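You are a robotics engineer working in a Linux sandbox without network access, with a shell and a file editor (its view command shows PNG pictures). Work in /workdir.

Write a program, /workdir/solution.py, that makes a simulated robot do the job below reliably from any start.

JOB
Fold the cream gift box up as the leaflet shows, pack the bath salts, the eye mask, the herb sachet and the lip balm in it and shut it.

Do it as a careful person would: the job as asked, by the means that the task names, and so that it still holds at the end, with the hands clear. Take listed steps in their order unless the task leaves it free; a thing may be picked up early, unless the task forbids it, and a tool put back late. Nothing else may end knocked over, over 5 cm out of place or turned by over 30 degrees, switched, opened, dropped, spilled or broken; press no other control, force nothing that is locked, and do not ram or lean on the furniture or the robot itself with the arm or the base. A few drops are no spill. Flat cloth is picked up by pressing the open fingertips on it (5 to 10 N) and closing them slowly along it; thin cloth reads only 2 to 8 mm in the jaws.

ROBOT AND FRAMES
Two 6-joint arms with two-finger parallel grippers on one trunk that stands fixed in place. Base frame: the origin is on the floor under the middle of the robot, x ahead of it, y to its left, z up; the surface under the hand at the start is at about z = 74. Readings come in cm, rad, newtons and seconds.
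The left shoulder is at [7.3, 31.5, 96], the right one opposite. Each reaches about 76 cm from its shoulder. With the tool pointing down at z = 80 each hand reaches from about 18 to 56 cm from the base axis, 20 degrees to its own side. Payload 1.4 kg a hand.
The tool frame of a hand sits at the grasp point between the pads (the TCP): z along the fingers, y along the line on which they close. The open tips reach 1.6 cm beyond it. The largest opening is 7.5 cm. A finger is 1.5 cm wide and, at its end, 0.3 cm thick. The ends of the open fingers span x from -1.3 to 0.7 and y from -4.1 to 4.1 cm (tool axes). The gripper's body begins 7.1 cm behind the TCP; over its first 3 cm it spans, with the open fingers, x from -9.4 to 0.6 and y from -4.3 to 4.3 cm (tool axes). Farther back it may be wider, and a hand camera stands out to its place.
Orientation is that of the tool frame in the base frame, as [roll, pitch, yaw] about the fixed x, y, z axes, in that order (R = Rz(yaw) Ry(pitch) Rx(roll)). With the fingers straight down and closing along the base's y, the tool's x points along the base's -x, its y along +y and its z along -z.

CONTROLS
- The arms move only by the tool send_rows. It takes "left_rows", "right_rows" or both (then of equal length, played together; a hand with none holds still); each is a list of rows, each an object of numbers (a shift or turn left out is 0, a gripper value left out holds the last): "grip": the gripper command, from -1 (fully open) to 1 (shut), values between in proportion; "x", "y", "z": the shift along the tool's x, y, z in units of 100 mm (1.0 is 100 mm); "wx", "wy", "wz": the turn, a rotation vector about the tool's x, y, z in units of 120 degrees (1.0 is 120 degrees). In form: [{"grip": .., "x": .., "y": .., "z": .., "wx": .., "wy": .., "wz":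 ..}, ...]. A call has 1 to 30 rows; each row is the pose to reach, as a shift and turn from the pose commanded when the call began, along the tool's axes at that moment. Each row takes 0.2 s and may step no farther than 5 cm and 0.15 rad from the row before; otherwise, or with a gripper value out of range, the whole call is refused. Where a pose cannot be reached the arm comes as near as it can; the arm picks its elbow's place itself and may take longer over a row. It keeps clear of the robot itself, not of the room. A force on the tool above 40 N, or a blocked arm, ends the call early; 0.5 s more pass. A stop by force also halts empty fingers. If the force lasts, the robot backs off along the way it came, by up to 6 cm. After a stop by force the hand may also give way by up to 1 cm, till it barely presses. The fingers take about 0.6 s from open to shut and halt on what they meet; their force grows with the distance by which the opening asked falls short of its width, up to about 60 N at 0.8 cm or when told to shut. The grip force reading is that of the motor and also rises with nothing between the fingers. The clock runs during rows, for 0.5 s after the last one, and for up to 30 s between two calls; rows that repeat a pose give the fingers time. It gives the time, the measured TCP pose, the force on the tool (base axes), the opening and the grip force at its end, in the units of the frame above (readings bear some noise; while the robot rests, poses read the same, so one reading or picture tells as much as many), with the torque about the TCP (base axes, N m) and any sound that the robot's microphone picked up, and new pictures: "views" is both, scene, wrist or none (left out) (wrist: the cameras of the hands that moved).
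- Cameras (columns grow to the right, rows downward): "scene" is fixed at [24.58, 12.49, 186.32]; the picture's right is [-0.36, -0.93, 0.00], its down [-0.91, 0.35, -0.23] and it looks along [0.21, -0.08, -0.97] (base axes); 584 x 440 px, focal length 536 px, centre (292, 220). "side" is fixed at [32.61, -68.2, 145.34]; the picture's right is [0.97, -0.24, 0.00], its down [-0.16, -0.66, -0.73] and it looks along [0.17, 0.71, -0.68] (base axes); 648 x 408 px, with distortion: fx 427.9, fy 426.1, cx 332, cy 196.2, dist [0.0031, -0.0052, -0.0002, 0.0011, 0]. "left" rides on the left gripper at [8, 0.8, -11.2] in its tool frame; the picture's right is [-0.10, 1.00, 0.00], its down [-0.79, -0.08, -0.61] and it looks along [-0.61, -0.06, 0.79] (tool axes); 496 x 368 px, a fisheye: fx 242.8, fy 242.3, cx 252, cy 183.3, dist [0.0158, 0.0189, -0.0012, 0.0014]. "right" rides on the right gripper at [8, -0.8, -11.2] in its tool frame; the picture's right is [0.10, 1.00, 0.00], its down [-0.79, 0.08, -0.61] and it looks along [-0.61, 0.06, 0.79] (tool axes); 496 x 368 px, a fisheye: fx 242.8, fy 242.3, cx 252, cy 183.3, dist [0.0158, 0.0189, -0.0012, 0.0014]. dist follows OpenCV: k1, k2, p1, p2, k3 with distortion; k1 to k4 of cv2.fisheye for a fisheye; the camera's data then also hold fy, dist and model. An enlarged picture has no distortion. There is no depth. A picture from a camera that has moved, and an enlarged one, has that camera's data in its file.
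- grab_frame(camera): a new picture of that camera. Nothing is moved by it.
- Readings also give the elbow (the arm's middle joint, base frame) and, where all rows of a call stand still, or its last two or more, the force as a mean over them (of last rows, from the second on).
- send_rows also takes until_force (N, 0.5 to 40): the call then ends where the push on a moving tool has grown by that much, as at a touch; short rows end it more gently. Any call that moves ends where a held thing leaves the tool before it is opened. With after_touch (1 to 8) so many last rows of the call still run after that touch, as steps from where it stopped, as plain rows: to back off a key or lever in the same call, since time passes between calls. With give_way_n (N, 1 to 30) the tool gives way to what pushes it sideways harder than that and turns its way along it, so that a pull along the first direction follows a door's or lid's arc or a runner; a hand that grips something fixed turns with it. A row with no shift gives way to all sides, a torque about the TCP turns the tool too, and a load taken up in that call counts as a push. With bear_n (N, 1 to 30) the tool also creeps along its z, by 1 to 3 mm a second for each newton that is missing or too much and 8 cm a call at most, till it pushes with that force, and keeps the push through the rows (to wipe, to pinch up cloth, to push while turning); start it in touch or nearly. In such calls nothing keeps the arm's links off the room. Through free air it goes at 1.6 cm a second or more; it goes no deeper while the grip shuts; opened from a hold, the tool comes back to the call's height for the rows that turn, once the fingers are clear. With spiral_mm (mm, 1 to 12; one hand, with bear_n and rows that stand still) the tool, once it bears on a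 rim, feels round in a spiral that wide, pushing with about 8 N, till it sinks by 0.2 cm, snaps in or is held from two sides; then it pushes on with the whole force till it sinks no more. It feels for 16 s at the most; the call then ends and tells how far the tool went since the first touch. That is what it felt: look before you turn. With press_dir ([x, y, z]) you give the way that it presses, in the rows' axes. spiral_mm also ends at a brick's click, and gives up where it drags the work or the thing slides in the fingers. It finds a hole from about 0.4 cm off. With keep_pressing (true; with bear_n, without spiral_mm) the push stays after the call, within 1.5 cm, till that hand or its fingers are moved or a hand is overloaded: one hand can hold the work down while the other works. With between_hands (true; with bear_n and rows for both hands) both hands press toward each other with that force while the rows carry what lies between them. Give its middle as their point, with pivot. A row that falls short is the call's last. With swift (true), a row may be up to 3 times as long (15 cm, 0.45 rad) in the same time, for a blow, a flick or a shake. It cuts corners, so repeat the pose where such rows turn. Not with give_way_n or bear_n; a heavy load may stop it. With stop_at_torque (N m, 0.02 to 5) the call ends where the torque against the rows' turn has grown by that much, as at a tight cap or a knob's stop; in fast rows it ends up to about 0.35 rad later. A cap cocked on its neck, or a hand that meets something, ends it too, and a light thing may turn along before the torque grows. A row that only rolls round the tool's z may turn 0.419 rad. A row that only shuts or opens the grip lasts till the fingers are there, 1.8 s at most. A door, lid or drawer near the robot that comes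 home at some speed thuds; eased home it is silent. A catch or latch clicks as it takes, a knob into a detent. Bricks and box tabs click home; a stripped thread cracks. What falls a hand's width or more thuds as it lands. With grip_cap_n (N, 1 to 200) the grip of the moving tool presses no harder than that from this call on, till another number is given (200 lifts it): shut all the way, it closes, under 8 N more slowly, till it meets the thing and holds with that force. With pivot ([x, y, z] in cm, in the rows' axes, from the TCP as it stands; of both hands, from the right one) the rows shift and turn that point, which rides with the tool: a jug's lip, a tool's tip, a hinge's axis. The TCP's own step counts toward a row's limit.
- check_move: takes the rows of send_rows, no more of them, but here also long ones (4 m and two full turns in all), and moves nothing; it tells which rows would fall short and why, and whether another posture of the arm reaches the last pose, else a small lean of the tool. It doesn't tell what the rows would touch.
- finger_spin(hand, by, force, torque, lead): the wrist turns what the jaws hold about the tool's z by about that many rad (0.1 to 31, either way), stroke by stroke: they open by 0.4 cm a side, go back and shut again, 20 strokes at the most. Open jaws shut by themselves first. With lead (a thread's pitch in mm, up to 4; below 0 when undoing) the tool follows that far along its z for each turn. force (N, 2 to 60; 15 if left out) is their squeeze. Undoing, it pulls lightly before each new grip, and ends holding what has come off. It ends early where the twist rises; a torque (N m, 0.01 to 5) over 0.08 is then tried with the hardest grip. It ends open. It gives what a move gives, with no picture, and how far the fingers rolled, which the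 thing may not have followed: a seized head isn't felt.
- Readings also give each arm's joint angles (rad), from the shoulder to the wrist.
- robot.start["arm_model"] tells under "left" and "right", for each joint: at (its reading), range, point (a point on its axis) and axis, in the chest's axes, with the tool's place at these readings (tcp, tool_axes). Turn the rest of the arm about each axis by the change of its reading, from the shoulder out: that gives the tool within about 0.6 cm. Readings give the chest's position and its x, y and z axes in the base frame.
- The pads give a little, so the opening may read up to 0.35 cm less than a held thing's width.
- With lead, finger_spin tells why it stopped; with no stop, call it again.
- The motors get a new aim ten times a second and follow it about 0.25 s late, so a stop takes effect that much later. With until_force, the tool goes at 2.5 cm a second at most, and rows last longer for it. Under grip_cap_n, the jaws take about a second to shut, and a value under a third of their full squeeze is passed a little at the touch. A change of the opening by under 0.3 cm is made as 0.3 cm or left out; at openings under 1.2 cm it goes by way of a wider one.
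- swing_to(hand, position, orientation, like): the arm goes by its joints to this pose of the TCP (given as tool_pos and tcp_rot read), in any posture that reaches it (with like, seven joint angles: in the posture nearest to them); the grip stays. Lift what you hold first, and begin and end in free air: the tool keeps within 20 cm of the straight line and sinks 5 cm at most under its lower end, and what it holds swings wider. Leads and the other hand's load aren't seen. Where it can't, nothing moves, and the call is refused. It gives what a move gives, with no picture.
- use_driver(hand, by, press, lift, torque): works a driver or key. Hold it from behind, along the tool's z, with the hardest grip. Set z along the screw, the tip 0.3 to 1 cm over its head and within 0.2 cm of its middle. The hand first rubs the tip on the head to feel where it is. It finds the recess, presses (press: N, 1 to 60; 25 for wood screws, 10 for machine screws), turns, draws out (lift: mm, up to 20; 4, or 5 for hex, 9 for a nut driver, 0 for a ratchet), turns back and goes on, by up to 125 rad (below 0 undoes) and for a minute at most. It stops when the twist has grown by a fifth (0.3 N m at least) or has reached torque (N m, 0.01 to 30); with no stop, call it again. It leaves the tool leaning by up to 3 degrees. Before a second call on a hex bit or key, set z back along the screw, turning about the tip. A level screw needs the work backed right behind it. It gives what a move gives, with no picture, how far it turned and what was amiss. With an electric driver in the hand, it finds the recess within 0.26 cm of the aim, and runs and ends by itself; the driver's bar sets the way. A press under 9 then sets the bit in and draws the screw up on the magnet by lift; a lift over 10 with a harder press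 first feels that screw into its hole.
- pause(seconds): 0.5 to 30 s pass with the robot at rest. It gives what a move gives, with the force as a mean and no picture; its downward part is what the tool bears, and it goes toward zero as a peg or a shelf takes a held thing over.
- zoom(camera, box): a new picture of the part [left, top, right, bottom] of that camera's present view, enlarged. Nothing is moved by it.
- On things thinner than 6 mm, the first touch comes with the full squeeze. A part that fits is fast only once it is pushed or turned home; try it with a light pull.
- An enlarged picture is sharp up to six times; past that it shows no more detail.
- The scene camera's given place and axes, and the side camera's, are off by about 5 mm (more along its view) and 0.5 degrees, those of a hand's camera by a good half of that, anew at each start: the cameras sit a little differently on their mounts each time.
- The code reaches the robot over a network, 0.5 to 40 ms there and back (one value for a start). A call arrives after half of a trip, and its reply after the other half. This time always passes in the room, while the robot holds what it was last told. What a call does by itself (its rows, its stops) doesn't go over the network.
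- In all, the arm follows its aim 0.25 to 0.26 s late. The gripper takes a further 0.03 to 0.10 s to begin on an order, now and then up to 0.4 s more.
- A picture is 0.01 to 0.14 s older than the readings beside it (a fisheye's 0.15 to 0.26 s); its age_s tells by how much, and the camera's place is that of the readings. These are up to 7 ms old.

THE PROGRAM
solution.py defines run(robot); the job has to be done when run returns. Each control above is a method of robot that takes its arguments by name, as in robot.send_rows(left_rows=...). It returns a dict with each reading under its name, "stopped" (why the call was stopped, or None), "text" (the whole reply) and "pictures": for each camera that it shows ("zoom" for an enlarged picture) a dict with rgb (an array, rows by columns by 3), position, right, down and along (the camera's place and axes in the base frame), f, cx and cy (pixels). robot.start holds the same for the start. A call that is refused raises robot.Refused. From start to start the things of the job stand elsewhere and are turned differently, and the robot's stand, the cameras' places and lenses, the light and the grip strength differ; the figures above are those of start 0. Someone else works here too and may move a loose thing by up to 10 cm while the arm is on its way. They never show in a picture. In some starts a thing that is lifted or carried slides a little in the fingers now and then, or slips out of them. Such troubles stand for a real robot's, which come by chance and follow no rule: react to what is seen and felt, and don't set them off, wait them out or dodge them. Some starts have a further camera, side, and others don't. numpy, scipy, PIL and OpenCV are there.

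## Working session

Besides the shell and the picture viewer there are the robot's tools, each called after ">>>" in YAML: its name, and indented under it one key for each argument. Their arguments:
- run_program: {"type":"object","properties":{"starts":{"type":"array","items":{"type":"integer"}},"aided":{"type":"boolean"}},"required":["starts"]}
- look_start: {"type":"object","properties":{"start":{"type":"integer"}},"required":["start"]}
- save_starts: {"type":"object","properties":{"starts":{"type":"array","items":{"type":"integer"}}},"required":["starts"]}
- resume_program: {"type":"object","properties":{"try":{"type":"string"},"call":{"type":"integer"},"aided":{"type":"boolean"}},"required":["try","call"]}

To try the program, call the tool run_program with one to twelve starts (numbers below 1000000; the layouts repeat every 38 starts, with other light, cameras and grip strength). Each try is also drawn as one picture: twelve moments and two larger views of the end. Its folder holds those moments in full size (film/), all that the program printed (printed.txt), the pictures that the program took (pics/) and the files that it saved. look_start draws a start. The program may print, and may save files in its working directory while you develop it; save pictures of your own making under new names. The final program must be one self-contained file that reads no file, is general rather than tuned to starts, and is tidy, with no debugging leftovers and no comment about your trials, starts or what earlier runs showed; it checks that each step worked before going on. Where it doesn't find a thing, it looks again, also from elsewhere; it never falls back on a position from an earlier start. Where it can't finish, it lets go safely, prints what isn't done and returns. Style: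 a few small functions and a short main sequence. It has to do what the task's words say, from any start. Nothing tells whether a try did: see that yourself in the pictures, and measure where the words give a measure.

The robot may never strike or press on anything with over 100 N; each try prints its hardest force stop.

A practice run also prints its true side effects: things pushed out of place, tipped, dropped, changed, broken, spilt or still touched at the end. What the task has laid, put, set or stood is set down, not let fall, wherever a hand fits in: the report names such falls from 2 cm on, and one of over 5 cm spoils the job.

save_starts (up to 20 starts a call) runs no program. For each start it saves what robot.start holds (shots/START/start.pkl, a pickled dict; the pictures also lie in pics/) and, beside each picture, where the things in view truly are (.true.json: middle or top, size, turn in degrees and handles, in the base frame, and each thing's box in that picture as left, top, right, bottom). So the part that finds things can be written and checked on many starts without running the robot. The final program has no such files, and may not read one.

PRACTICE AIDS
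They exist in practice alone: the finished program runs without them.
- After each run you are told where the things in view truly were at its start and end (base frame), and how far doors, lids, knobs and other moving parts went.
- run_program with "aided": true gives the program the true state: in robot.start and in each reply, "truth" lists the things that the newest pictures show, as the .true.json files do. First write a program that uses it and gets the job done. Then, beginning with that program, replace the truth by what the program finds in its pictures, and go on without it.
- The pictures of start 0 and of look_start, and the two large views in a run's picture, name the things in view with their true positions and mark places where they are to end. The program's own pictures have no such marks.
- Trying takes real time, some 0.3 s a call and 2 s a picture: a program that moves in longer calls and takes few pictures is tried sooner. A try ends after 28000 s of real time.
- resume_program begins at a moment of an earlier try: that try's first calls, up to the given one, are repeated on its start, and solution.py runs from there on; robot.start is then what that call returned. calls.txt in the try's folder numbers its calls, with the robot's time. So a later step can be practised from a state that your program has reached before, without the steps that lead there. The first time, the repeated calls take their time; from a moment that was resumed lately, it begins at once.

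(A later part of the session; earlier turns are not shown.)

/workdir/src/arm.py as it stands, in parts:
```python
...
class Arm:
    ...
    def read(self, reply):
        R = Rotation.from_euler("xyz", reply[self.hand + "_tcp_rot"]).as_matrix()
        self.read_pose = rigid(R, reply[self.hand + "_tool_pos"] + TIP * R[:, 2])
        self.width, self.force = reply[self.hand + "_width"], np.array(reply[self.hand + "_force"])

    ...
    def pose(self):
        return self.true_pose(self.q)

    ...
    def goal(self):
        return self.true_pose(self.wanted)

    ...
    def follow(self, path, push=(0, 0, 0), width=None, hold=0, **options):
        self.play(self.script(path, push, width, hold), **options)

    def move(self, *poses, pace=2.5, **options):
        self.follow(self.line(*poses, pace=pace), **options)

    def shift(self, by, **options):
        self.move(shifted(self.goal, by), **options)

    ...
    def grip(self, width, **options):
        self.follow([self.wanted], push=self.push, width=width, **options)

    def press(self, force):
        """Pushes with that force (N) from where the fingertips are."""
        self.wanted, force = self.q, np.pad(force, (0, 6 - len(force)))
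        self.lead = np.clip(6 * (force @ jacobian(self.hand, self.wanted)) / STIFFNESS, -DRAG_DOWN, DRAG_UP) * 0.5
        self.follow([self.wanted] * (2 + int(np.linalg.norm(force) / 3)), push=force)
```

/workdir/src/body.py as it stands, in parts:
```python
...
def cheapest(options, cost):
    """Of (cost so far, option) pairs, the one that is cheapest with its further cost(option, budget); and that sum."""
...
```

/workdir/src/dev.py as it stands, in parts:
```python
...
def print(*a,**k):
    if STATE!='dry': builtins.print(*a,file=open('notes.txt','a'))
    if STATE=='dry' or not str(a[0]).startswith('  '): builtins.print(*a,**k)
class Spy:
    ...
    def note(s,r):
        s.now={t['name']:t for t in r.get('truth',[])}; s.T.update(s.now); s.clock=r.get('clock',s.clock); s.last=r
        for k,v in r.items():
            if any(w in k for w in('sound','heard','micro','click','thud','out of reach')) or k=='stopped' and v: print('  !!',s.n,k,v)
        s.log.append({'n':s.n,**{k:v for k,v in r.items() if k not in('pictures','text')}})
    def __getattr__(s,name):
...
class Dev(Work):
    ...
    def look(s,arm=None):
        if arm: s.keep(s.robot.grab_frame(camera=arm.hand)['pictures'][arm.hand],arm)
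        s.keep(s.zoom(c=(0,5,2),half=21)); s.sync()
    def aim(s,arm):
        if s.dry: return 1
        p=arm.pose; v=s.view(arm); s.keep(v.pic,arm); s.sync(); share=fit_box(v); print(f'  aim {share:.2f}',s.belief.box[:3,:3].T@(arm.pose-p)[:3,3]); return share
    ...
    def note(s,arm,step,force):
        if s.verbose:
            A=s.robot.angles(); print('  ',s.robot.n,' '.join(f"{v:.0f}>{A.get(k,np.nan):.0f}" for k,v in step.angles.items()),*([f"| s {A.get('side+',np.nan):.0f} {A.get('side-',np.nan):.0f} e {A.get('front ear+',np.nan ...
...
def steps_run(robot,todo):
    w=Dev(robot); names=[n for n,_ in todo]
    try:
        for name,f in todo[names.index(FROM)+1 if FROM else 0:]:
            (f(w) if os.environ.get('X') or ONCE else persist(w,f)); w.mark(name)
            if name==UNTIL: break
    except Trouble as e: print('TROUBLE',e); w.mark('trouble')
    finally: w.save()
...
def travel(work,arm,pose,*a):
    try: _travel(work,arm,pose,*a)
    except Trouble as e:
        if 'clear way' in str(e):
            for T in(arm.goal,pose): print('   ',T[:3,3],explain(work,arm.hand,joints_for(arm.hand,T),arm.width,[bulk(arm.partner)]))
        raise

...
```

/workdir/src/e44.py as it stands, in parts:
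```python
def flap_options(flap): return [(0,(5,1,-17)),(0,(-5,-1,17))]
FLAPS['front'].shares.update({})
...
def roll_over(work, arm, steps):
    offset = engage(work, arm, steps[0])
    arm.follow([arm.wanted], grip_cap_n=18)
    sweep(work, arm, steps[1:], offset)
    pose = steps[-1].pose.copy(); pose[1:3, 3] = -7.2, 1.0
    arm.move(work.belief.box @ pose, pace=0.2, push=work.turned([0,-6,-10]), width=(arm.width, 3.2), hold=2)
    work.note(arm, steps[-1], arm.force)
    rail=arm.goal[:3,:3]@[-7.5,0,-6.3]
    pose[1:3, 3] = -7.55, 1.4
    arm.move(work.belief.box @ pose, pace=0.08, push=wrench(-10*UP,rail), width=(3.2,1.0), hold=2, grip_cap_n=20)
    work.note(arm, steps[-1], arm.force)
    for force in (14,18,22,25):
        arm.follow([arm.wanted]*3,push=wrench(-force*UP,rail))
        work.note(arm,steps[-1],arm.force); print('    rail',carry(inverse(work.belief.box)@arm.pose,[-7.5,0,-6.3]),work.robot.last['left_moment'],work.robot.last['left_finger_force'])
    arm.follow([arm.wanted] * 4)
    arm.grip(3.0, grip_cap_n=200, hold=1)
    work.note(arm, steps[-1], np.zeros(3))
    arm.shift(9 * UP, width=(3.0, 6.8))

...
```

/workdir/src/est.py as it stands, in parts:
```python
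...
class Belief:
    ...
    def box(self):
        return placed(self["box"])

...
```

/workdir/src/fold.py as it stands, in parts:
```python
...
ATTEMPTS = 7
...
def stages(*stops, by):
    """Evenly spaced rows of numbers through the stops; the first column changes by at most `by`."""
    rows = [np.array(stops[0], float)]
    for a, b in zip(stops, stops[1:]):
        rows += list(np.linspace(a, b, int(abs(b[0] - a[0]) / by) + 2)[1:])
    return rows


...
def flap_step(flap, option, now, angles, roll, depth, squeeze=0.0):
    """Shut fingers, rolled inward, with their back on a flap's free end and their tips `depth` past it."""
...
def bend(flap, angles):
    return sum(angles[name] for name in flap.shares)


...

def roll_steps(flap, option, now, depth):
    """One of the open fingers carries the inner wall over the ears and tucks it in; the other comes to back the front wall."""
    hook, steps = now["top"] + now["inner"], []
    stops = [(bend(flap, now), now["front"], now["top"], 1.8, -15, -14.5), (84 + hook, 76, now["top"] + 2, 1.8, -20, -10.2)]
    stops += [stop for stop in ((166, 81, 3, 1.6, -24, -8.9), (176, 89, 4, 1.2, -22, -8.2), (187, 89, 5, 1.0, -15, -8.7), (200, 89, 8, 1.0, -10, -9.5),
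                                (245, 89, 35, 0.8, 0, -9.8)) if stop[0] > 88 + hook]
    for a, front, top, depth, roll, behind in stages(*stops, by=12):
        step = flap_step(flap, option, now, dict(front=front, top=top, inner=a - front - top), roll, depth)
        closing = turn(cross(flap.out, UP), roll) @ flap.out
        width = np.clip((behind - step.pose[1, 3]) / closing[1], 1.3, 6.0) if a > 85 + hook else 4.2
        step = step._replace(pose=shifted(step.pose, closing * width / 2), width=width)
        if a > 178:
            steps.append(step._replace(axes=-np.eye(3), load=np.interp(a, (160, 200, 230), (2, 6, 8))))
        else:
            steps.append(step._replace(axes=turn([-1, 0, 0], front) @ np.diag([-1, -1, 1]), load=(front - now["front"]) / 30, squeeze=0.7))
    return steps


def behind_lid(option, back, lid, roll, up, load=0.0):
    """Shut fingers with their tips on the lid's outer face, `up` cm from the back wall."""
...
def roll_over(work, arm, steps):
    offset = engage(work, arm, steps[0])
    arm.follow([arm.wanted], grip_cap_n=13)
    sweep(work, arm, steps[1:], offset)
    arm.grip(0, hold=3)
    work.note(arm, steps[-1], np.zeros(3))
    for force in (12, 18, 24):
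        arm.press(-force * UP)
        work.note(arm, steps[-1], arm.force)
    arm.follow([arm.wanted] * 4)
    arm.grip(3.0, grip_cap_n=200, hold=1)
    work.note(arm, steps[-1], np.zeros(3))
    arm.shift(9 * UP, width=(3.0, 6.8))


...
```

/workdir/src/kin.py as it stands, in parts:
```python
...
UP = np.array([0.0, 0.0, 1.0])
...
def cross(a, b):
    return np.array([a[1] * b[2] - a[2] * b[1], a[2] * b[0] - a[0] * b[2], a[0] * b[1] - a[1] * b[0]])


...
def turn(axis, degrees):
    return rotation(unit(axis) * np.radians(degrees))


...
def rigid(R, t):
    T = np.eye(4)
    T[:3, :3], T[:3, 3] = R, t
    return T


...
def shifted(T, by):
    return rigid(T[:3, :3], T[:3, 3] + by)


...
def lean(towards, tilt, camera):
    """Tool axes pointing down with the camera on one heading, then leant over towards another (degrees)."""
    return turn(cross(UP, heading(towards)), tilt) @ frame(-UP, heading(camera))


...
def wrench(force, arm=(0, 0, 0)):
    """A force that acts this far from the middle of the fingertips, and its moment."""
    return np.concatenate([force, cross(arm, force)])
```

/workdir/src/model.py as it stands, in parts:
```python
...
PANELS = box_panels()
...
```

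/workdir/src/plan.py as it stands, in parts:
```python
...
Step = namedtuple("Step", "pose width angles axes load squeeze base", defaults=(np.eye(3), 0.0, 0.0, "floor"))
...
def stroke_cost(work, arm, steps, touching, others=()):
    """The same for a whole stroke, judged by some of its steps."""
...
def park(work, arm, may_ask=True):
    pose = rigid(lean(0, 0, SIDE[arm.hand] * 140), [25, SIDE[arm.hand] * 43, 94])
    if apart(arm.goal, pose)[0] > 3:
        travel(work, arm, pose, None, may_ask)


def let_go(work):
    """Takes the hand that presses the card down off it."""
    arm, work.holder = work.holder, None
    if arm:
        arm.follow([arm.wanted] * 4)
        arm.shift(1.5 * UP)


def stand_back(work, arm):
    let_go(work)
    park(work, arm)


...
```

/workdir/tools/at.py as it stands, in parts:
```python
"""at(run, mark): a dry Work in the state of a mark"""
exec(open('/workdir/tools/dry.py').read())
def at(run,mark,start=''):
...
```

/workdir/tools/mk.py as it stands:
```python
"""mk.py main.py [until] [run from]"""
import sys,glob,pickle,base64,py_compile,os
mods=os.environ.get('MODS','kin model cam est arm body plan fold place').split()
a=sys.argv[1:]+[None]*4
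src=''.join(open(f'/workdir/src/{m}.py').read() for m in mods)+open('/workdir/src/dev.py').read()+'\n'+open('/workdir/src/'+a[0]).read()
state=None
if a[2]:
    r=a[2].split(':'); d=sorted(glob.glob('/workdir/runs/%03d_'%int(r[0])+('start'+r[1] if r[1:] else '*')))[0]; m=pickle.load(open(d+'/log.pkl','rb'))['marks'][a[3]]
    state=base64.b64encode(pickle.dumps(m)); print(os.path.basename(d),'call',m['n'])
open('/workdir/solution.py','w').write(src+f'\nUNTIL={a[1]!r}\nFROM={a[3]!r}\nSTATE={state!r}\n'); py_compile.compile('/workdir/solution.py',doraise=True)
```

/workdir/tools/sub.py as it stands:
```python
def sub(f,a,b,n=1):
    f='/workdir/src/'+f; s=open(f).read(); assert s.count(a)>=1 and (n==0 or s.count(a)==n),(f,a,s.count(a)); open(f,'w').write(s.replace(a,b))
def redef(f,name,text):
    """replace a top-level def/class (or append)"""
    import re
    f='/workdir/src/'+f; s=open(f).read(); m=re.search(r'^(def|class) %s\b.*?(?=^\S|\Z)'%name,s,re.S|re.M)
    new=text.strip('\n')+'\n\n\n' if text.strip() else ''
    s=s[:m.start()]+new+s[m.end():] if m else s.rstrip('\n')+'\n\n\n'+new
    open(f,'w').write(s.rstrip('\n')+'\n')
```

```bash
cd /workdir && cat > /tmp/ed.py <<'EOF'
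import sys; sys.path.insert(0,'/workdir/tools')
from sub import *
redef('fold.py','roll_steps','''
def roll_steps(flap, option, now, depth):
    """One of the open fingers carries the inner wall over the ears and tucks it in; the other comes to back the front wall."""
    hook, steps = now["top"] + now["inner"], []
    stops = [(bend(flap, now), now["front"], now["top"], 2.0, -15, -14.5), (84 + hook, 76, now["top"] + 2, 2.0, -26, -10.2)]
    stops += [stop for stop in ((166, 81, 3, 1.8, -34, -8.9), (176, 89, 4, 1.6, -30, -8.2), (187, 89, 5, 1.5, -23, -8.5), (200, 89, 8, 1.4, -15, -8.8),
                                (240, 89, 30, 1.4, 0, -9.3)) if stop[0] > 88 + hook]
    for a, front, top, depth, roll, behind in stages(*stops, by=12):
        step = flap_step(flap, option, now, dict(front=front, top=top, inner=a - front - top), roll, depth)
        closing = turn(cross(flap.out, UP), roll) @ flap.out
        width = np.clip((behind - step.pose[1, 3]) / closing[1], 1.3, 6.0) if a > 85 + hook else 4.2
        step = step._replace(pose=shifted(step.pose, closing * width / 2), width=width)
        if a > 178:
            steps.append(step._replace(axes=-np.eye(3), load=np.interp(a, (160, 200, 230), (2, 6, 8))))
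        else:
            steps.append(step._replace(axes=turn([-1, 0, 0], front) @ np.diag([-1, -1, 1]), load=(front - now["front"]) / 30,
                                       squeeze=np.interp(a, (150, 170), (0.7, 2.5))))
    return steps
''')
sub('e44.py','(5,1,-17)','(5,1,-25)'); sub('e44.py','(-5,-1,17)','(-5,-1,25)')
s=open('/workdir/src/e44.py').read()
a=s.index('    pose = steps[-1].pose.copy()'); b=s.index("    for force in (14")
s=s[:a]+'''    pose = steps[-1].pose.copy(); pose[1:3, 3] = -7.4, 2.4
    rail=arm.goal[:3,:3]@[-7.5,0,-6.3]
    arm.move(work.belief.box @ pose, pace=0.12, push=wrench(-10*UP,rail/2), width=(arm.width, 1.05), hold=2, grip_cap_n=200)
    work.note(arm, steps[-1], arm.force)
'''+s[b:].replace("    arm.follow([arm.wanted] * 4)","""    arm.grip(0.6,hold=3)
    work.note(arm, steps[-1], arm.force)
    arm.follow([arm.wanted] * 4)""").replace("    arm.follow([arm.wanted], grip_cap_n=18)\n","")
open('/workdir/src/e44.py','w').write(s)
EOF
python3 /tmp/ed.py; python3 tools/mk.py e44.py roll 58 crease
```

```text
058_start37 call 328
```

>>> resume_program:
  try: "058_start37"
  call: 328
  aided: true

```text
start 37: the program ran to its end; ended at 650 s after 45 calls; force stops 0; side effects: gift box is still touched; picture: runs/068_start37/film.png
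truly, at the start (base frame, cm): cream gift box middle [34.3, -6.1, 74.1], turned 176.0 degrees; bath salts middle [38.8, 39.3, 76.2], turned -179.0 degrees; cream gift box inside top [34.3, -6.3, 74.3], turned 176.0 degrees; eye mask middle [38.2, 31.7, 76.1], turned 176.0 degrees; herb sachet middle [37.7, 16.5, 76.1], turned 175.0 degrees; lip balm middle [38.3, 24.1, 76.2], turned -178.0 degrees; gift board middle [38.4, 27.9, 74.6], turned 178.0 degrees; cream gift box right side middle [23.3, -5.3, 74.1], turned to 0.0 degrees (shut 90.0, open 0.0); cream gift box right front ear middle [24.0, 5.1, 74.1], turned to -0.0 degrees (shut 90.0, open 0.0); cream gift box front wall middle [35.1, 4.2, 74.1], turned to -0.0 degrees (shut 90.0, open 0.0); cream gift box right back ear middle [22.5, -15.6, 74.1], turned to 0.0 degrees (shut 90.0, open 0.0); cream gift box wall top middle [35.3, 7.0, 74.1], turned to -0.0 degrees (shut 90.0, open 0.0); cream gift box back wall middle [33.6, -16.5, 74.1], turned to -0.0 degrees (shut 90.0, open 0.0); cream gift box inner wall middle [35.5, 9.7, 74.1], turned to 0.0 degrees (shut 90.0, open 0.0); cream gift box left side middle [45.4, -6.9, 74.1], turned to 0.0 degrees (shut 90.0, open 0.0); cream gift box left front ear middle [46.2, 3.6, 74.1], turned to -0.0 degrees (shut 90.0, open 0.0)
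truly, at the end (base frame, cm): cream gift box middle [35.9, -13.3, 74.1], turned -156.0 degrees; bath salts middle [38.8, 39.3, 76.2], turned -179.0 degrees; cream gift box inside top [36.0, -13.4, 74.3], turned -156.0 degrees; eye mask middle [38.2, 31.7, 76.1], turned 176.0 degrees; herb sachet middle [37.7, 16.5, 76.1], turned 175.0 degrees; lip balm middle [38.3, 24.1, 76.2], turned -178.0 degrees; cream gift box back wall middle [40.1, -22.8, 74.1], turned to 0.0 degrees (shut 90.0, open 0.0); cream gift box wall top middle [32.8, -6.3, 79.2], turned to 70.2 degrees (shut 90.0, open 0.0); cream gift box right back ear middle [33.6, -22.9, 76.7], turned to 83.2 degrees (shut 90.0, open 0.0); cream gift box left back ear middle [44.6, -18.2, 76.7], turned to 81.2 degrees (shut 90.0, open 0.0); cream gift box right side middle [27.9, -16.8, 76.6], turned to 88.4 degrees (shut 90.0, open 0.0); cream gift box left front ear middle [38.1, -4.0, 76.7], turned to 89.6 degrees (shut 90.0, open 0.0); cream gift box left side middle [43.9, -9.8, 76.6], turned to 88.3 degrees (shut 90.0, open 0.0); cream gift box inner wall middle [33.0, -6.7, 76.9], turned to 108.5 degrees (shut 90.0, open 0.0); cream gift box front wall middle [32.7, -6.0, 76.6], turned to 89.8 degrees (shut 90.0, open 0.0); cream gift box right front ear middle [27.5, -8.7, 76.7], turned to 89.6 degrees (shut 90.0, open 0.0)
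truly, parts that move: cream gift box right side turns from 90 (shut) to 0 (open) degrees: 0 at the start, 0 to 88.5 on the way, 88.4 at the end; cream gift box right front ear turns from 90 (shut) to 0 (open) degrees: -0 at the start, -0 to 102 on the way, 89.6 at the end; cream gift box front wall turns from 90 (shut) to 0 (open) degrees: -0 at the start, -0 to 91.9 on the way, 89.8 at the end; cream gift box right back ear turns from 90 (shut) to 0 (open) degrees: 0 at the start, 0 to 83.2 on the way, 83.2 at the end; cream gift box wall top turns from 90 (shut) to 0 (open) degrees: -0 at the start, -0 to 73.7 on the way, 70.2 at the end; cream gift box back wall turns from 90 (shut) to 0 (open) degrees: -0 at the start, -0 to -0 on the way, 0 at the end; cream gift box inner wall turns from 90 (shut) to 0 (open) degrees: 0 at the start, 0 to 120.8 on the way, 108.5 at the end; cream gift box left side turns from 90 (shut) to 0 (open) degrees: 0 at the start, 0 to 88.5 on the way, 88.3 at the end
TROUBLE the front doesn't stay up
== trouble call 373 t=650 real 66 box [35.9, -13.3, 74.1] -156.0 0 s+=88 fE+=90 f=90 bE+=83 top=70 inner=108 s-=88 fE-=90 wing+=1 bE-=81
```

```bash
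cd /workdir && head -1 runs/068_start37/notes.txt; tail -n +7 runs/068_start37/notes.txt | cut -c1-170
```

```text
  plan 0.7 at [ 36.   -13.3  204.02] left (5, 1, -25) pin [-0.   2.5] [-0.02  0.21  0.98] [1.  0.1 0. ] 0.4s
   342 76>79 3>3 72>79 | s 82 78 e 87 87 w 4.22 [-4.96 -8.71  6.17] lack [-0.04 -0.38 -0.24] F [-0.  -0.9  1.2]
   343 78>79 3>4 77>85 | s 82 78 e 87 87 w 3.29 [-4.9  -7.89  6.02] lack [-0.1  -0.25 -0.2 ] F [ 0.  -1.5  1.3]
   344 81>82 3>4 82>90 | s 82 78 e 88 87 w 3.29 [-4.89 -7.47  5.58] lack [-0.11 -0.1  -0.09] F [ 0.  -2.1  1.4]
   345 89>90 4>4 83>91 | s 82 79 e 90 97 w 3.63 [-4.92 -6.63  5.29] lack [-0.08 -0.06 -0.17] F [-0.  -2.5  1.6]
   346 89>92 5>5 93>91 | s 81 80 e 102 100 w 3.59 [-4.87 -6.32  5.31] lack [-0.13 -0.46 -0.61] F [0.  0.  4.7]
   347 89>92 6>7 98>91 | s 81 81 e 102 100 w 3.59 [-4.94 -6.3   5.34] lack [-0.06 -0.54 -0.87] F [-0.   1.1  6.9]
   348 89>92 6>7 98>92 | s 82 81 e 101 100 w 3.63 [-5.  -6.3  5.3] lack [ 0.   -0.55 -0.84] F [-0.   2.2  8.7]
   349 89>92 8>8 103>93 | s 82 81 e 101 100 w 3.63 [-5.   -6.39  5.33] lack [-0.   -0.54 -1.1 ] F [ 0.   3.  10.6]
   350 89>92 8>8 103>95 | s 82 82 e 101 99 w 3.63 [-5.   -6.36  5.31] lack [ 0.   -0.57 -1.07] F [-0.   3.6 12.1]
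   351 89>92 14>9 108>96 | s 83 82 e 100 99 w 3.63 [-4.96 -6.37  5.3 ] lack [-0.04 -0.7  -1.44] F [-0.   4.1 13.9]
   352 89>91 14>9 108>98 | s 83 83 e 100 98 w 3.63 [-4.95 -6.44  5.27] lack [-0.05 -0.63 -1.41] F [-0.   4.4 14.8]
   353 89>90 19>12 112>117 | s 85 84 e 91 90 w 3.63 [-4.83 -6.74  4.31] lack [-0.17 -0.51 -0.79] F [-0.   4.5 16.2]
   354 89>90 19>23 112>118 | s 85 85 e 90 90 w 3.63 [-4.57 -6.48  2.75] lack [-0.43 -0.77  0.76] F [-0.   4.7 15.9]
   355 89>90 24>28 116>118 | s 86 86 e 90 90 w 3.66 [-4.41 -6.56  2.46] lack [-0.59 -0.91  0.75] F [-0.   5.4 14.5]
   356 89>90 24>29 116>118 | s 86 86 e 90 90 w 3.63 [-4.26 -6.56  2.38] lack [-0.74 -0.9   0.84] F [-0.   6.3 12.8]
   357 89>90 30>32 121>119 | s 86 86 e 90 90 w 3.63 [-4.39 -6.82  2.22] lack [-0.61 -0.9   0.76] F [ 0.   7.  11.6]
  !! 358 stopped stopped in row 8 (left hand): the held thing left the tool; the commanded pose is now the measured one
   360 89>90 30>56 121>120 | s 88 88 e 90 90 w 1.11 [-4.2  -7.27  1.94] lack [-0.8  -0.13  0.46] F [ 0.7  1.8 12.9]
   361 89>90 30>57 121>119 | s 88 88 e 90 90 w 1.07 [-4.15 -7.3   1.94] lack [-0.85 -0.1   0.46] F [-0.8  4.1 17.4]
    rail [ 5.12 -7.32  5.09] [-0.71, 1.72, -0.12] 2.9
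  !! 362 stopped stopped in row 3 (left hand): the held thing left the tool; the commanded pose is now the measured one
   364 89>90 30>66 121>112 | s 88 88 e 90 90 w 1.07 [-4.13 -7.29  1.98] lack [-0.87 -0.11  0.42] F [ 1.3  0.7 19.9]
    rail [ 5.16 -7.25  5.08] [-0.75, 2.02, 0.06] 1.7
   365 89>90 30>69 121>109 | s 88 88 e 90 90 w 1.04 [-4.11 -7.33  1.97] lack [-0.89 -0.07  0.43] F [ 1.4  3.  25.3]
    rail [ 5.17 -7.29  5.08] [-1.05, 2.55, -0.06] 1.0
   366 89>90 30>69 121>109 | s 88 88 e 90 90 w 1.07 [-4.08 -7.48  1.84] lack [-0.92  0.08  0.56] F [ 1.4  0.2 28.2]
    rail [ 5.21 -7.43  4.97] [-1.25, 2.87, -0.04] 2.0
   367 89>90 30>74 121>107 | s 88 88 e 90 90 w 0.89 [-4.07 -7.57  1.72] lack [-0.93  0.17  0.68] F [-1.   2.5 28.1]
   369 89>90 30>72 121>107 | s 88 88 e 90 90 w 3.0 [-4.48 -6.75  2.22] lack [-0.52 -0.65  0.18] F [0. 0. 0.]
  !! 370 left hand out of reach, approached as far as the arm can row 4 (row 4: the arm would meet the other arm; short by 0.4 cm and 0.0 rad)
TROUBLE the front doesn't stay up
== trouble call 373 t=650 real 66 box [35.9, -13.3, 74.1] -156.0 0 s+=88 fE+=90 f=90 bE+=83 top=70 inner=108 s-=88 fE-=90 wing+=1 bE-=81
```

```bash
cd /workdir && cat > /tmp/ed.py <<'EOF'
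import sys; sys.path.insert(0,'/workdir/tools')
from sub import *
sub('dev.py','''        s.log.append(''','''        if re.search('click|thud|crack',r.get('text','')): print('  !! text',s.n,[l for l in r['text'].split('\\n') if re.search('click|thud|crack',l)])
        s.log.append(''')
EOF
python3 /tmp/ed.py; cat > src/e45.py <<'EOF'
def ridge_steps(spot, way, tilt):
    R = lean(way, tilt, way+180)
    return Step(rigid(R, np.array([spot, -7.4, 5.4]) + R @ [0.9, 0, 0.5]), 0.0, dict(front=90, top=60, inner=120), -np.eye(3), 18.0)
def ridge(work):
    arm=work.holder; park(work,arm.partner); let_go(work)
    best,cost=cheapest([(((way-90)/60)**2+((tilt-30)/30)**2+abs(spot)/20,(spot,way,tilt)) for spot,way,tilt in product((0,-5,5),(90,65,115),(30,20,38))],
        lambda o,_: stroke_cost(work,arm,[ridge_steps(*o)],PANELS)[0])
    print('ridge',best,cost)
    step=ridge_steps(*best); pose=work.belief.box@step.pose
    travel(work,arm,shifted(pose,1.2*UP),0)
    work.aim(arm); pose=work.belief.box@step.pose
    arm.move(pose,pace=0.5)
    work.note(arm,step,arm.force)
    for force in (6,10,14,18,22,25):
        arm.press(-force*UP) if force==6 else arm.follow([arm.wanted]*3,push=-force*UP,hold=4)
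        work.note(arm,step,arm.force)
    arm.follow([arm.wanted]*4)
    arm.shift(2*UP)
    work.note(arm,step,arm.force)
    work.look(arm)
TODO=[('trouble',None),('ridge',ridge)]
def run(robot): steps_run(robot,TODO)
ONCE=True; ATTEMPTS=1
EOF
python3 tools/mk.py e45.py ridge 68 trouble
```

```text
068_start37 call 373
```

>>> resume_program:
  try: "068_start37"
  call: 373
  aided: true

```text
start 37: the program ran to its end; ended at 677 s after 16 calls; force stops 0; side effects: none; picture: runs/069_start37/film.png
truly, at the start (base frame, cm): cream gift box middle [34.3, -6.1, 74.1], turned 176.0 degrees; bath salts middle [38.8, 39.3, 76.2], turned -179.0 degrees; cream gift box inside top [34.3, -6.3, 74.3], turned 176.0 degrees; eye mask middle [38.2, 31.7, 76.1], turned 176.0 degrees; herb sachet middle [37.7, 16.5, 76.1], turned 175.0 degrees; lip balm middle [38.3, 24.1, 76.2], turned -178.0 degrees; gift board middle [38.4, 27.9, 74.6], turned 178.0 degrees; cream gift box right side middle [23.3, -5.3, 74.1], turned to 0.0 degrees (shut 90.0, open 0.0); cream gift box right front ear middle [24.0, 5.1, 74.1], turned to -0.0 degrees (shut 90.0, open 0.0); cream gift box front wall middle [35.1, 4.2, 74.1], turned to -0.0 degrees (shut 90.0, open 0.0); cream gift box right back ear middle [22.5, -15.6, 74.1], turned to 0.0 degrees (shut 90.0, open 0.0); cream gift box wall top middle [35.3, 7.0, 74.1], turned to -0.0 degrees (shut 90.0, open 0.0); cream gift box back wall middle [33.6, -16.5, 74.1], turned to -0.0 degrees (shut 90.0, open 0.0); cream gift box inner wall middle [35.5, 9.7, 74.1], turned to 0.0 degrees (shut 90.0, open 0.0); cream gift box left side middle [45.4, -6.9, 74.1], turned to 0.0 degrees (shut 90.0, open 0.0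); cream gift box left front ear middle [46.2, 3.6, 74.1], turned to -0.0 degrees (shut 90.0, open 0.0)
truly, at the end (base frame, cm): cream gift box middle [35.9, -13.1, 74.2], turned -156.0 degrees; bath salts middle [38.8, 39.3, 76.2], turned -179.0 degrees; cream gift box inside top [36.0, -13.3, 74.3], turned -156.0 degrees; eye mask middle [38.2, 31.7, 76.1], turned 176.0 degrees; herb sachet middle [37.7, 16.5, 76.1], turned 175.0 degrees; lip balm middle [38.3, 24.1, 76.2], turned -178.0 degrees; cream gift box wall top middle [32.8, -6.2, 79.2], turned to 71.9 degrees (shut 90.0, open 0.0); cream gift box inner wall middle [33.0, -6.5, 76.8], turned to 106.8 degrees (shut 90.0, open 0.0); cream gift box front wall middle [32.7, -5.9, 76.6], turned to 89.7 degrees (shut 90.0, open 0.0); cream gift box right front ear middle [27.5, -8.5, 76.7], turned to 89.6 degrees (shut 90.0, open 0.0); cream gift box left front ear middle [38.2, -3.8, 76.7], turned to 89.6 degrees (shut 90.0, open 0.0); cream gift box right side middle [27.9, -16.6, 76.6], turned to 88.4 degrees (shut 90.0, open 0.0); cream gift box left side middle [43.9, -9.6, 76.6], turned to 88.4 degrees (shut 90.0, open 0.0); cream gift box right back ear middle [33.6, -22.7, 76.7], turned to 83.2 degrees (shut 90.0, open 0.0); cream gift box left back ear middle [44.6, -18.0, 76.7], turned to 81.2 degrees (shut 90.0, open 0.0); cream gift box back wall middle [40.0, -22.6, 74.2], turned to -0.0 degrees (shut 90.0, open 0.0)
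truly, parts that move: cream gift box right side turns from 90 (shut) to 0 (open) degrees: 0 at the start, 0 to 88.5 on the way, 88.4 at the end; cream gift box right front ear turns from 90 (shut) to 0 (open) degrees: -0 at the start, -0 to 102 on the way, 89.6 at the end; cream gift box front wall turns from 90 (shut) to 0 (open) degrees: -0 at the start, -0 to 91.9 on the way, 89.7 at the end; cream gift box right back ear turns from 90 (shut) to 0 (open) degrees: 0 at the start, 0 to 83.2 on the way, 83.2 at the end; cream gift box wall top turns from 90 (shut) to 0 (open) degrees: -0 at the start, -0 to 73.7 on the way, 71.9 at the end; cream gift box back wall turns from 90 (shut) to 0 (open) degrees: -0 at the start, -0.6 to -0 on the way, -0 at the end; cream gift box inner wall turns from 90 (shut) to 0 (open) degrees: 0 at the start, 0 to 120.8 on the way, 106.8 at the end; cream gift box left side turns from 90 (shut) to 0 (open) degrees: 0 at the start, 0 to 88.5 on the way, 88.4 at the end
ridge (0, 90, 30) 0.0
== ridge call 389 t=677 real 26 box [35.9, -13.1, 74.2] -156.0 0 s+=88 fE+=90 f=90 bE+=83 top=72 inner=107 s-=88 fE-=90 wing+=1 bE-=81
```

```bash
cd /workdir && cat runs/069_start37/notes.txt | cut -c1-170
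```

```text
ridge (0, 90, 30) 0.0
  aim 0.81 [-0.11  0.18  0.36]
   379 90>90 60>69 120>109 | s 88 88 e 90 90 w 0.0 [-0.06 -8.77  5.65] lack [ 0.06  0.34 -0.24] F [-0.3 -1.6  6. ]
   380 90>90 60>70 120>109 | s 88 88 e 90 90 w 0.0 [-0.07 -8.67  5.67] lack [ 0.01 -0.11 -0.02] F [ 0.2 -1.3 10.4]
   381 90>90 60>71 120>108 | s 88 88 e 90 90 w 0.0 [-0.09 -8.76  5.7 ] lack [ 0.03 -0.01 -0.05] F [-0.4 -1.4 13.7]
   382 90>90 60>73 120>106 | s 88 88 e 90 90 w 0.0 [-0.08 -8.8   5.71] lack [ 0.02  0.03 -0.06] F [ 1.5 -1.4 18.4]
   383 90>90 60>73 120>106 | s 88 88 e 90 90 w 0.0 [-0.11 -8.76  5.73] lack [ 0.05 -0.02 -0.08] F [ 0.7  0.  22.5]
   384 90>90 60>73 120>106 | s 88 88 e 90 90 w 0.0 [ 0.05 -8.83  5.71] lack [-0.11  0.06 -0.05] F [-1.8  0.3 26. ]
   385 90>90 60>74 120>105 | s 88 88 e 90 90 w 0.0 [ 0.2  -8.86  5.6 ] lack [-0.26  0.09  0.05] F [ 0.1 -0.8 27.7]
   387 90>90 60>72 120>107 | s 88 88 e 90 90 w 0.0 [-0.1  -8.69  7.62] lack [ 0.04 -0.08  0.04] F [-0.5  0.  -2.6]
== ridge call 389 t=677 real 26 box [35.9, -13.1, 74.2] -156.0 0 s+=88 fE+=90 f=90 bE+=83 top=72 inner=107 s-=88 fE-=90 wing+=1 bE-=81
```

```bash
cd /workdir && python3 - <<'EOF'
import sys; sys.path.insert(0,'/workdir/tools')
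from sub import *
sub('e45.py','arm=work.holder; park(work,arm.partner); let_go(work)','arm=work.holder.partner; stand_back(work,work.holder)')
sub('e45.py','(way-90)','(way+90)'); sub('e45.py','(90,65,115)','(-90,-65,-115)')
EOF
python3 tools/mk.py e45.py ridge 68 trouble
```

```text
068_start37 call 373
```

>>> resume_program:
  try: "068_start37"
  call: 373
  aided: true

```text
start 37: the program crashed; ended at 656 s after 3 calls; force stops 0; side effects: none; picture: runs/070_start37/film.png
truly, at the start (base frame, cm): cream gift box middle [34.3, -6.1, 74.1], turned 176.0 degrees; bath salts middle [38.8, 39.3, 76.2], turned -179.0 degrees; cream gift box inside top [34.3, -6.3, 74.3], turned 176.0 degrees; eye mask middle [38.2, 31.7, 76.1], turned 176.0 degrees; herb sachet middle [37.7, 16.5, 76.1], turned 175.0 degrees; lip balm middle [38.3, 24.1, 76.2], turned -178.0 degrees; gift board middle [38.4, 27.9, 74.6], turned 178.0 degrees; cream gift box right side middle [23.3, -5.3, 74.1], turned to 0.0 degrees (shut 90.0, open 0.0); cream gift box right front ear middle [24.0, 5.1, 74.1], turned to -0.0 degrees (shut 90.0, open 0.0); cream gift box front wall middle [35.1, 4.2, 74.1], turned to -0.0 degrees (shut 90.0, open 0.0); cream gift box right back ear middle [22.5, -15.6, 74.1], turned to 0.0 degrees (shut 90.0, open 0.0); cream gift box wall top middle [35.3, 7.0, 74.1], turned to -0.0 degrees (shut 90.0, open 0.0); cream gift box back wall middle [33.6, -16.5, 74.1], turned to -0.0 degrees (shut 90.0, open 0.0); cream gift box inner wall middle [35.5, 9.7, 74.1], turned to 0.0 degrees (shut 90.0, open 0.0); cream gift box left side middle [45.4, -6.9, 74.1], turned to 0.0 degrees (shut 90.0, open 0.0); cream gift box left front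 ear middle [46.2, 3.6, 74.1], turned to -0.0 degrees (shut 90.0, open 0.0)
truly, at the end (base frame, cm): cream gift box middle [35.9, -13.3, 74.2], turned -156.0 degrees; bath salts middle [38.8, 39.3, 76.2], turned -179.0 degrees; cream gift box inside top [36.0, -13.4, 74.3], turned -156.0 degrees; eye mask middle [38.2, 31.7, 76.1], turned 176.0 degrees; herb sachet middle [37.7, 16.5, 76.1], turned 175.0 degrees; lip balm middle [38.3, 24.1, 76.2], turned -178.0 degrees; cream gift box wall top middle [32.8, -6.3, 79.2], turned to 69.9 degrees (shut 90.0, open 0.0); cream gift box left front ear middle [38.1, -4.0, 76.7], turned to 89.6 degrees (shut 90.0, open 0.0); cream gift box inner wall middle [33.0, -6.7, 76.9], turned to 108.8 degrees (shut 90.0, open 0.0); cream gift box front wall middle [32.7, -6.0, 76.6], turned to 89.8 degrees (shut 90.0, open 0.0); cream gift box left side middle [43.9, -9.8, 76.6], turned to 88.3 degrees (shut 90.0, open 0.0); cream gift box right side middle [27.9, -16.8, 76.6], turned to 88.3 degrees (shut 90.0, open 0.0); cream gift box left back ear middle [44.6, -18.2, 76.7], turned to 81.2 degrees (shut 90.0, open 0.0); cream gift box right back ear middle [33.6, -22.9, 76.7], turned to 83.2 degrees (shut 90.0, open 0.0); cream gift box back wall middle [40.1, -22.8, 74.1], turned to -0.0 degrees (shut 90.0, open 0.0); cream gift box right lid wing middle [34.9, -36.1, 74.2], turned to 1.2 degrees (shut 90.0, open 0.0)
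truly, parts that move: cream gift box right side turns from 90 (shut) to 0 (open) degrees: 0 at the start, 0 to 88.4 on the way, 88.3 at the end; cream gift box right front ear turns from 90 (shut) to 0 (open) degrees: -0 at the start, -0 to 89.6 on the way, 89.6 at the end; cream gift box front wall turns from 90 (shut) to 0 (open) degrees: -0 at the start, -0 to 89.8 on the way, 89.8 at the end; cream gift box right back ear turns from 90 (shut) to 0 (open) degrees: 0 at the start, 0 to 83.2 on the way, 83.2 at the end; cream gift box wall top turns from 90 (shut) to 0 (open) degrees: -0 at the start, -0 to 70.2 on the way, 69.9 at the end; cream gift box back wall turns from 90 (shut) to 0 (open) degrees: -0 at the start, -0 to -0 on the way, -0 at the end; cream gift box inner wall turns from 90 (shut) to 0 (open) degrees: 0 at the start, 0 to 108.8 on the way, 108.8 at the end; cream gift box left side turns from 90 (shut) to 0 (open) degrees: 0 at the start, 0 to 88.3 on the way, 88.3 at the end
ridge None inf
Traceback (most recent call last):
  File "solution.py", line 1555, in run
    def run(robot): steps_run(robot,TODO)
                    ~~~~~~~~~^^^^^^^^^^^^
  File "solution.py", line 1512, in steps_run
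    (f(w) if os.environ.get('X') or ONCE else persist(w,f)); w.mark(name)
     ~^^^
  File "solution.py", line 1542, in ridge
    step=ridge_steps(*best); pose=work.belief.box@step.pose
TypeError: <run_path>.ridge_steps() argument after * must be an iterable, not NoneType
```

```bash
cd /workdir && cat runs/070_start37/notes.txt | cut -c1-170
```

```text
ridge None inf
```

```bash
cd /workdir && cat > /tmp/ed.py <<'EOF'
import sys; sys.path.insert(0,'/workdir/tools')
from sub import *
sub('fold.py','''((166, 81, 3, 1.8, -34, -8.9), (176, 89, 4, 1.6, -30, -8.2), (187, 89, 5, 1.5, -23, -8.5), (200, 89, 8, 1.4, -15, -8.8),
                                (240, 89, 30, 1.4, 0, -9.3))''','''((162, 81, 3, 1.8, -35, -8.9), (171, 88, 4, 1.6, -32, -8.3), (185, 85, 5, 1.6, -23, -8.8), (197, 85, 8, 1.6, -15, -9.2),
                                (236, 85, 30, 1.6, 0, -9.5))''')
sub('fold.py','(0.7, 2.5))))','(0.7, 1.8))))')
s=open('/workdir/src/e44.py').read()
a=s.index("    for force in (14"); b=s.index("    arm.follow([arm.wanted] * 4)")
s=s[:a]+'''    for width in (1.05,0.6,1.6,0.6,1.6):
        arm.follow([arm.wanted]*5,push=wrench(-20*UP,rail),width=width)
        work.note(arm,steps[-1],arm.force)
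'''+s[b:]
open('/workdir/src/e44.py','w').write(s)
EOF
python3 /tmp/ed.py; python3 tools/mk.py e44.py roll 58 crease
```

```text
058_start37 call 328
```

>>> resume_program:
  try: "058_start37"
  call: 328
  aided: true

```text
start 37: the program ran to its end; ended at 646 s after 37 calls; force stops 0; side effects: gift box is still touched; picture: runs/071_start37/film.png
truly, at the start (base frame, cm): cream gift box middle [34.3, -6.1, 74.1], turned 176.0 degrees; bath salts middle [38.8, 39.3, 76.2], turned -179.0 degrees; cream gift box inside top [34.3, -6.3, 74.3], turned 176.0 degrees; eye mask middle [38.2, 31.7, 76.1], turned 176.0 degrees; herb sachet middle [37.7, 16.5, 76.1], turned 175.0 degrees; lip balm middle [38.3, 24.1, 76.2], turned -178.0 degrees; gift board middle [38.4, 27.9, 74.6], turned 178.0 degrees; cream gift box right side middle [23.3, -5.3, 74.1], turned to 0.0 degrees (shut 90.0, open 0.0); cream gift box right front ear middle [24.0, 5.1, 74.1], turned to -0.0 degrees (shut 90.0, open 0.0); cream gift box front wall middle [35.1, 4.2, 74.1], turned to -0.0 degrees (shut 90.0, open 0.0); cream gift box right back ear middle [22.5, -15.6, 74.1], turned to 0.0 degrees (shut 90.0, open 0.0); cream gift box wall top middle [35.3, 7.0, 74.1], turned to -0.0 degrees (shut 90.0, open 0.0); cream gift box back wall middle [33.6, -16.5, 74.1], turned to -0.0 degrees (shut 90.0, open 0.0); cream gift box inner wall middle [35.5, 9.7, 74.1], turned to 0.0 degrees (shut 90.0, open 0.0); cream gift box left side middle [45.4, -6.9, 74.1], turned to 0.0 degrees (shut 90.0, open 0.0); cream gift box left front ear middle [46.2, 3.6, 74.1], turned to -0.0 degrees (shut 90.0, open 0.0)
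truly, at the end (base frame, cm): cream gift box middle [36.0, -13.3, 74.1], turned -156.0 degrees; bath salts middle [38.8, 39.3, 76.2], turned -179.0 degrees; cream gift box inside top [36.0, -13.4, 74.3], turned -156.0 degrees; eye mask middle [38.2, 31.7, 76.1], turned 176.0 degrees; herb sachet middle [37.7, 16.5, 76.1], turned 175.0 degrees; lip balm middle [38.3, 24.1, 76.2], turned -178.0 degrees; cream gift box right back ear middle [33.6, -22.9, 76.7], turned to 83.2 degrees (shut 90.0, open 0.0); cream gift box back wall middle [40.1, -22.8, 74.2], turned to 0.1 degrees (shut 90.0, open 0.0); cream gift box left back ear middle [44.6, -18.2, 76.6], turned to 81.2 degrees (shut 90.0, open 0.0); cream gift box wall top middle [32.9, -6.3, 79.1], turned to 80.6 degrees (shut 90.0, open 0.0); cream gift box right side middle [28.0, -16.7, 76.6], turned to 88.9 degrees (shut 90.0, open 0.0); cream gift box left side middle [43.9, -9.8, 76.6], turned to 88.9 degrees (shut 90.0, open 0.0); cream gift box right front ear middle [27.6, -8.6, 76.7], turned to 89.6 degrees (shut 90.0, open 0.0); cream gift box inner wall middle [33.1, -6.6, 76.7], turned to 98.4 degrees (shut 90.0, open 0.0); cream gift box front wall middle [32.8, -6.0, 76.6], turned to 89.5 degrees (shut 90.0, open 0.0); cream gift box left front ear middle [38.2, -4.0, 76.7], turned to 89.6 degrees (shut 90.0, open 0.0)
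truly, parts that move: cream gift box right side turns from 90 (shut) to 0 (open) degrees: 0 at the start, 0 to 88.9 on the way, 88.9 at the end; cream gift box right front ear turns from 90 (shut) to 0 (open) degrees: -0 at the start, -0 to 90 on the way, 89.6 at the end; cream gift box front wall turns from 90 (shut) to 0 (open) degrees: -0 at the start, -0 to 90.5 on the way, 89.5 at the end; cream gift box right back ear turns from 90 (shut) to 0 (open) degrees: 0 at the start, 0 to 83.2 on the way, 83.2 at the end; cream gift box wall top turns from 90 (shut) to 0 (open) degrees: -0 at the start, -0 to 80.9 on the way, 80.6 at the end; cream gift box back wall turns from 90 (shut) to 0 (open) degrees: -0 at the start, -0 to 0.1 on the way, 0.1 at the end; cream gift box inner wall turns from 90 (shut) to 0 (open) degrees: 0 at the start, 0 to 121.4 on the way, 98.4 at the end; cream gift box left side turns from 90 (shut) to 0 (open) degrees: 0 at the start, 0 to 88.9 on the way, 88.9 at the end
TROUBLE the front doesn't stay up
== trouble call 365 t=646 real 56 box [36.0, -13.3, 74.1] -156.0 0 s+=89 fE+=90 f=90 bE+=83 top=81 inner=98 s-=89 fE-=90 wing+=1 bE-=81
```

```bash
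cd /workdir && head -1 runs/071_start37/notes.txt; tail -n +7 runs/071_start37/notes.txt | cut -c1-170
```

```text
  plan 0.7 at [ 36.   -13.3  204.02] left (-5, -1, 25) pin [-0.   2.5] [0.25 0.28 0.93] [ 0.7 -0.7 -0. ] 0.3s
   342 76>77 3>3 72>78 | s 82 78 e 87 86 w 4.14 [ 4.9  -8.65  6.22] lack [ 0.1  -0.44 -0.29] F [ 0.  -0.8  1.2]
   343 81>80 3>4 78>89 | s 82 78 e 88 87 w 3.18 [ 4.93 -7.7   5.62] lack [0.07 0.09 0.03] F [ 0.  -1.4  1.4]
   344 88>85 4>4 79>89 | s 82 78 e 89 88 w 3.59 [ 4.99 -6.98  5.39] lack [ 0.01  0.17 -0.08] F [ 0.  -1.8  1.8]
   345 86>88 4>4 87>89 | s 82 78 e 89 90 w 3.59 [ 4.99 -6.76  5.38] lack [ 0.01 -0.21 -0.3 ] F [-0.  -1.8  2.1]
   346 85>89 5>4 95>91 | s 82 79 e 89 92 w 3.59 [ 4.97 -6.66  5.28] lack [ 0.03 -0.51 -0.44] F [ 0.  -0.4  4.5]
   347 85>90 6>4 100>94 | s 82 79 e 90 93 w 3.59 [ 5.01 -6.64  5.29] lack [-0.01 -0.64 -0.65] F [-0.   0.9  6.2]
   348 85>90 6>4 100>97 | s 82 80 e 90 92 w 3.63 [ 5.05 -6.61  5.15] lack [-0.05 -0.66 -0.51] F [-0.   2.3  7.5]
   349 85>90 8>9 104>112 | s 82 82 e 90 90 w 3.63 [ 4.97 -7.04  4.32] lack [ 0.03 -0.36  0.14] F [-0.   3.4  8.8]
   350 85>90 14>12 108>113 | s 83 83 e 90 90 w 3.63 [ 5.08 -7.15  4.29] lack [-0.08 -0.34 -0.18] F [-0.   3.4  8.8]
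   351 85>90 19>13 112>114 | s 83 83 e 90 90 w 3.59 [ 5.09 -7.22  4.33] lack [-0.09 -0.4  -0.53] F [-0.   3.4  9.3]
   352 85>90 24>16 117>116 | s 84 84 e 90 90 w 3.63 [ 5.04 -7.04  4.  ] lack [-0.04 -0.74 -0.49] F [-0.   3.6 10.7]
   353 85>90 30>20 121>116 | s 84 84 e 90 90 w 3.63 [ 5.08 -7.02  3.75] lack [-0.08 -0.96 -0.48] F [-0.   4.5 11.5]
   354 85>90 30>24 121>117 | s 85 85 e 90 90 w 3.63 [ 5.09 -7.01  3.46] lack [-0.09 -0.96 -0.19] F [ 0.   5.8 11.8]
   355 85>90 30>53 121>121 | s 88 88 e 90 90 w 1.15 [ 5.02 -7.59  2.58] lack [-0.02  0.19 -0.18] F [-3.5  2.7 10.1]
   356 85>90 30>54 121>120 | s 88 88 e 90 90 w 1.15 [ 5.14 -7.45  2.71] lack [-0.14  0.05 -0.31] F [ 0.8  0.8 20.4]
   357 85>90 30>59 121>120 | s 88 88 e 90 90 w 0.89 [ 5.1  -7.62  2.63] lack [-0.1   0.22 -0.23] F [-0.5  1.6 21.5]
   358 85>90 30>69 121>109 | s 88 88 e 90 90 w 1.55 [ 5.08 -7.75  2.49] lack [-0.08  0.35 -0.09] F [-0.3 -0.3 19.6]
   359 85>90 30>69 121>111 | s 88 88 e 90 90 w 0.89 [ 5.07 -7.6   2.44] lack [-0.07  0.2  -0.04] F [-0.9  0.7 19.9]
  !! 360 heard click, click
  !! text 360 ['heard: click, click']
   360 85>90 30>81 121>99 | s 89 89 e 90 90 w 1.59 [ 5.07 -7.89  2.29] lack [-0.07  0.49  0.11] F [-2.2  1.9 20.7]
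   362 85>90 30>81 121>98 | s 89 89 e 90 90 w 3.0 [ 5.01 -8.12  2.17] lack [-0.01  0.72  0.23] F [0. 0. 0.]
TROUBLE the front doesn't stay up
== trouble call 365 t=646 real 56 box [36.0, -13.3, 74.1] -156.0 0 s+=89 fE+=90 f=90 bE+=83 top=81 inner=98 s-=89 fE-=90 wing+=1 bE-=81
```

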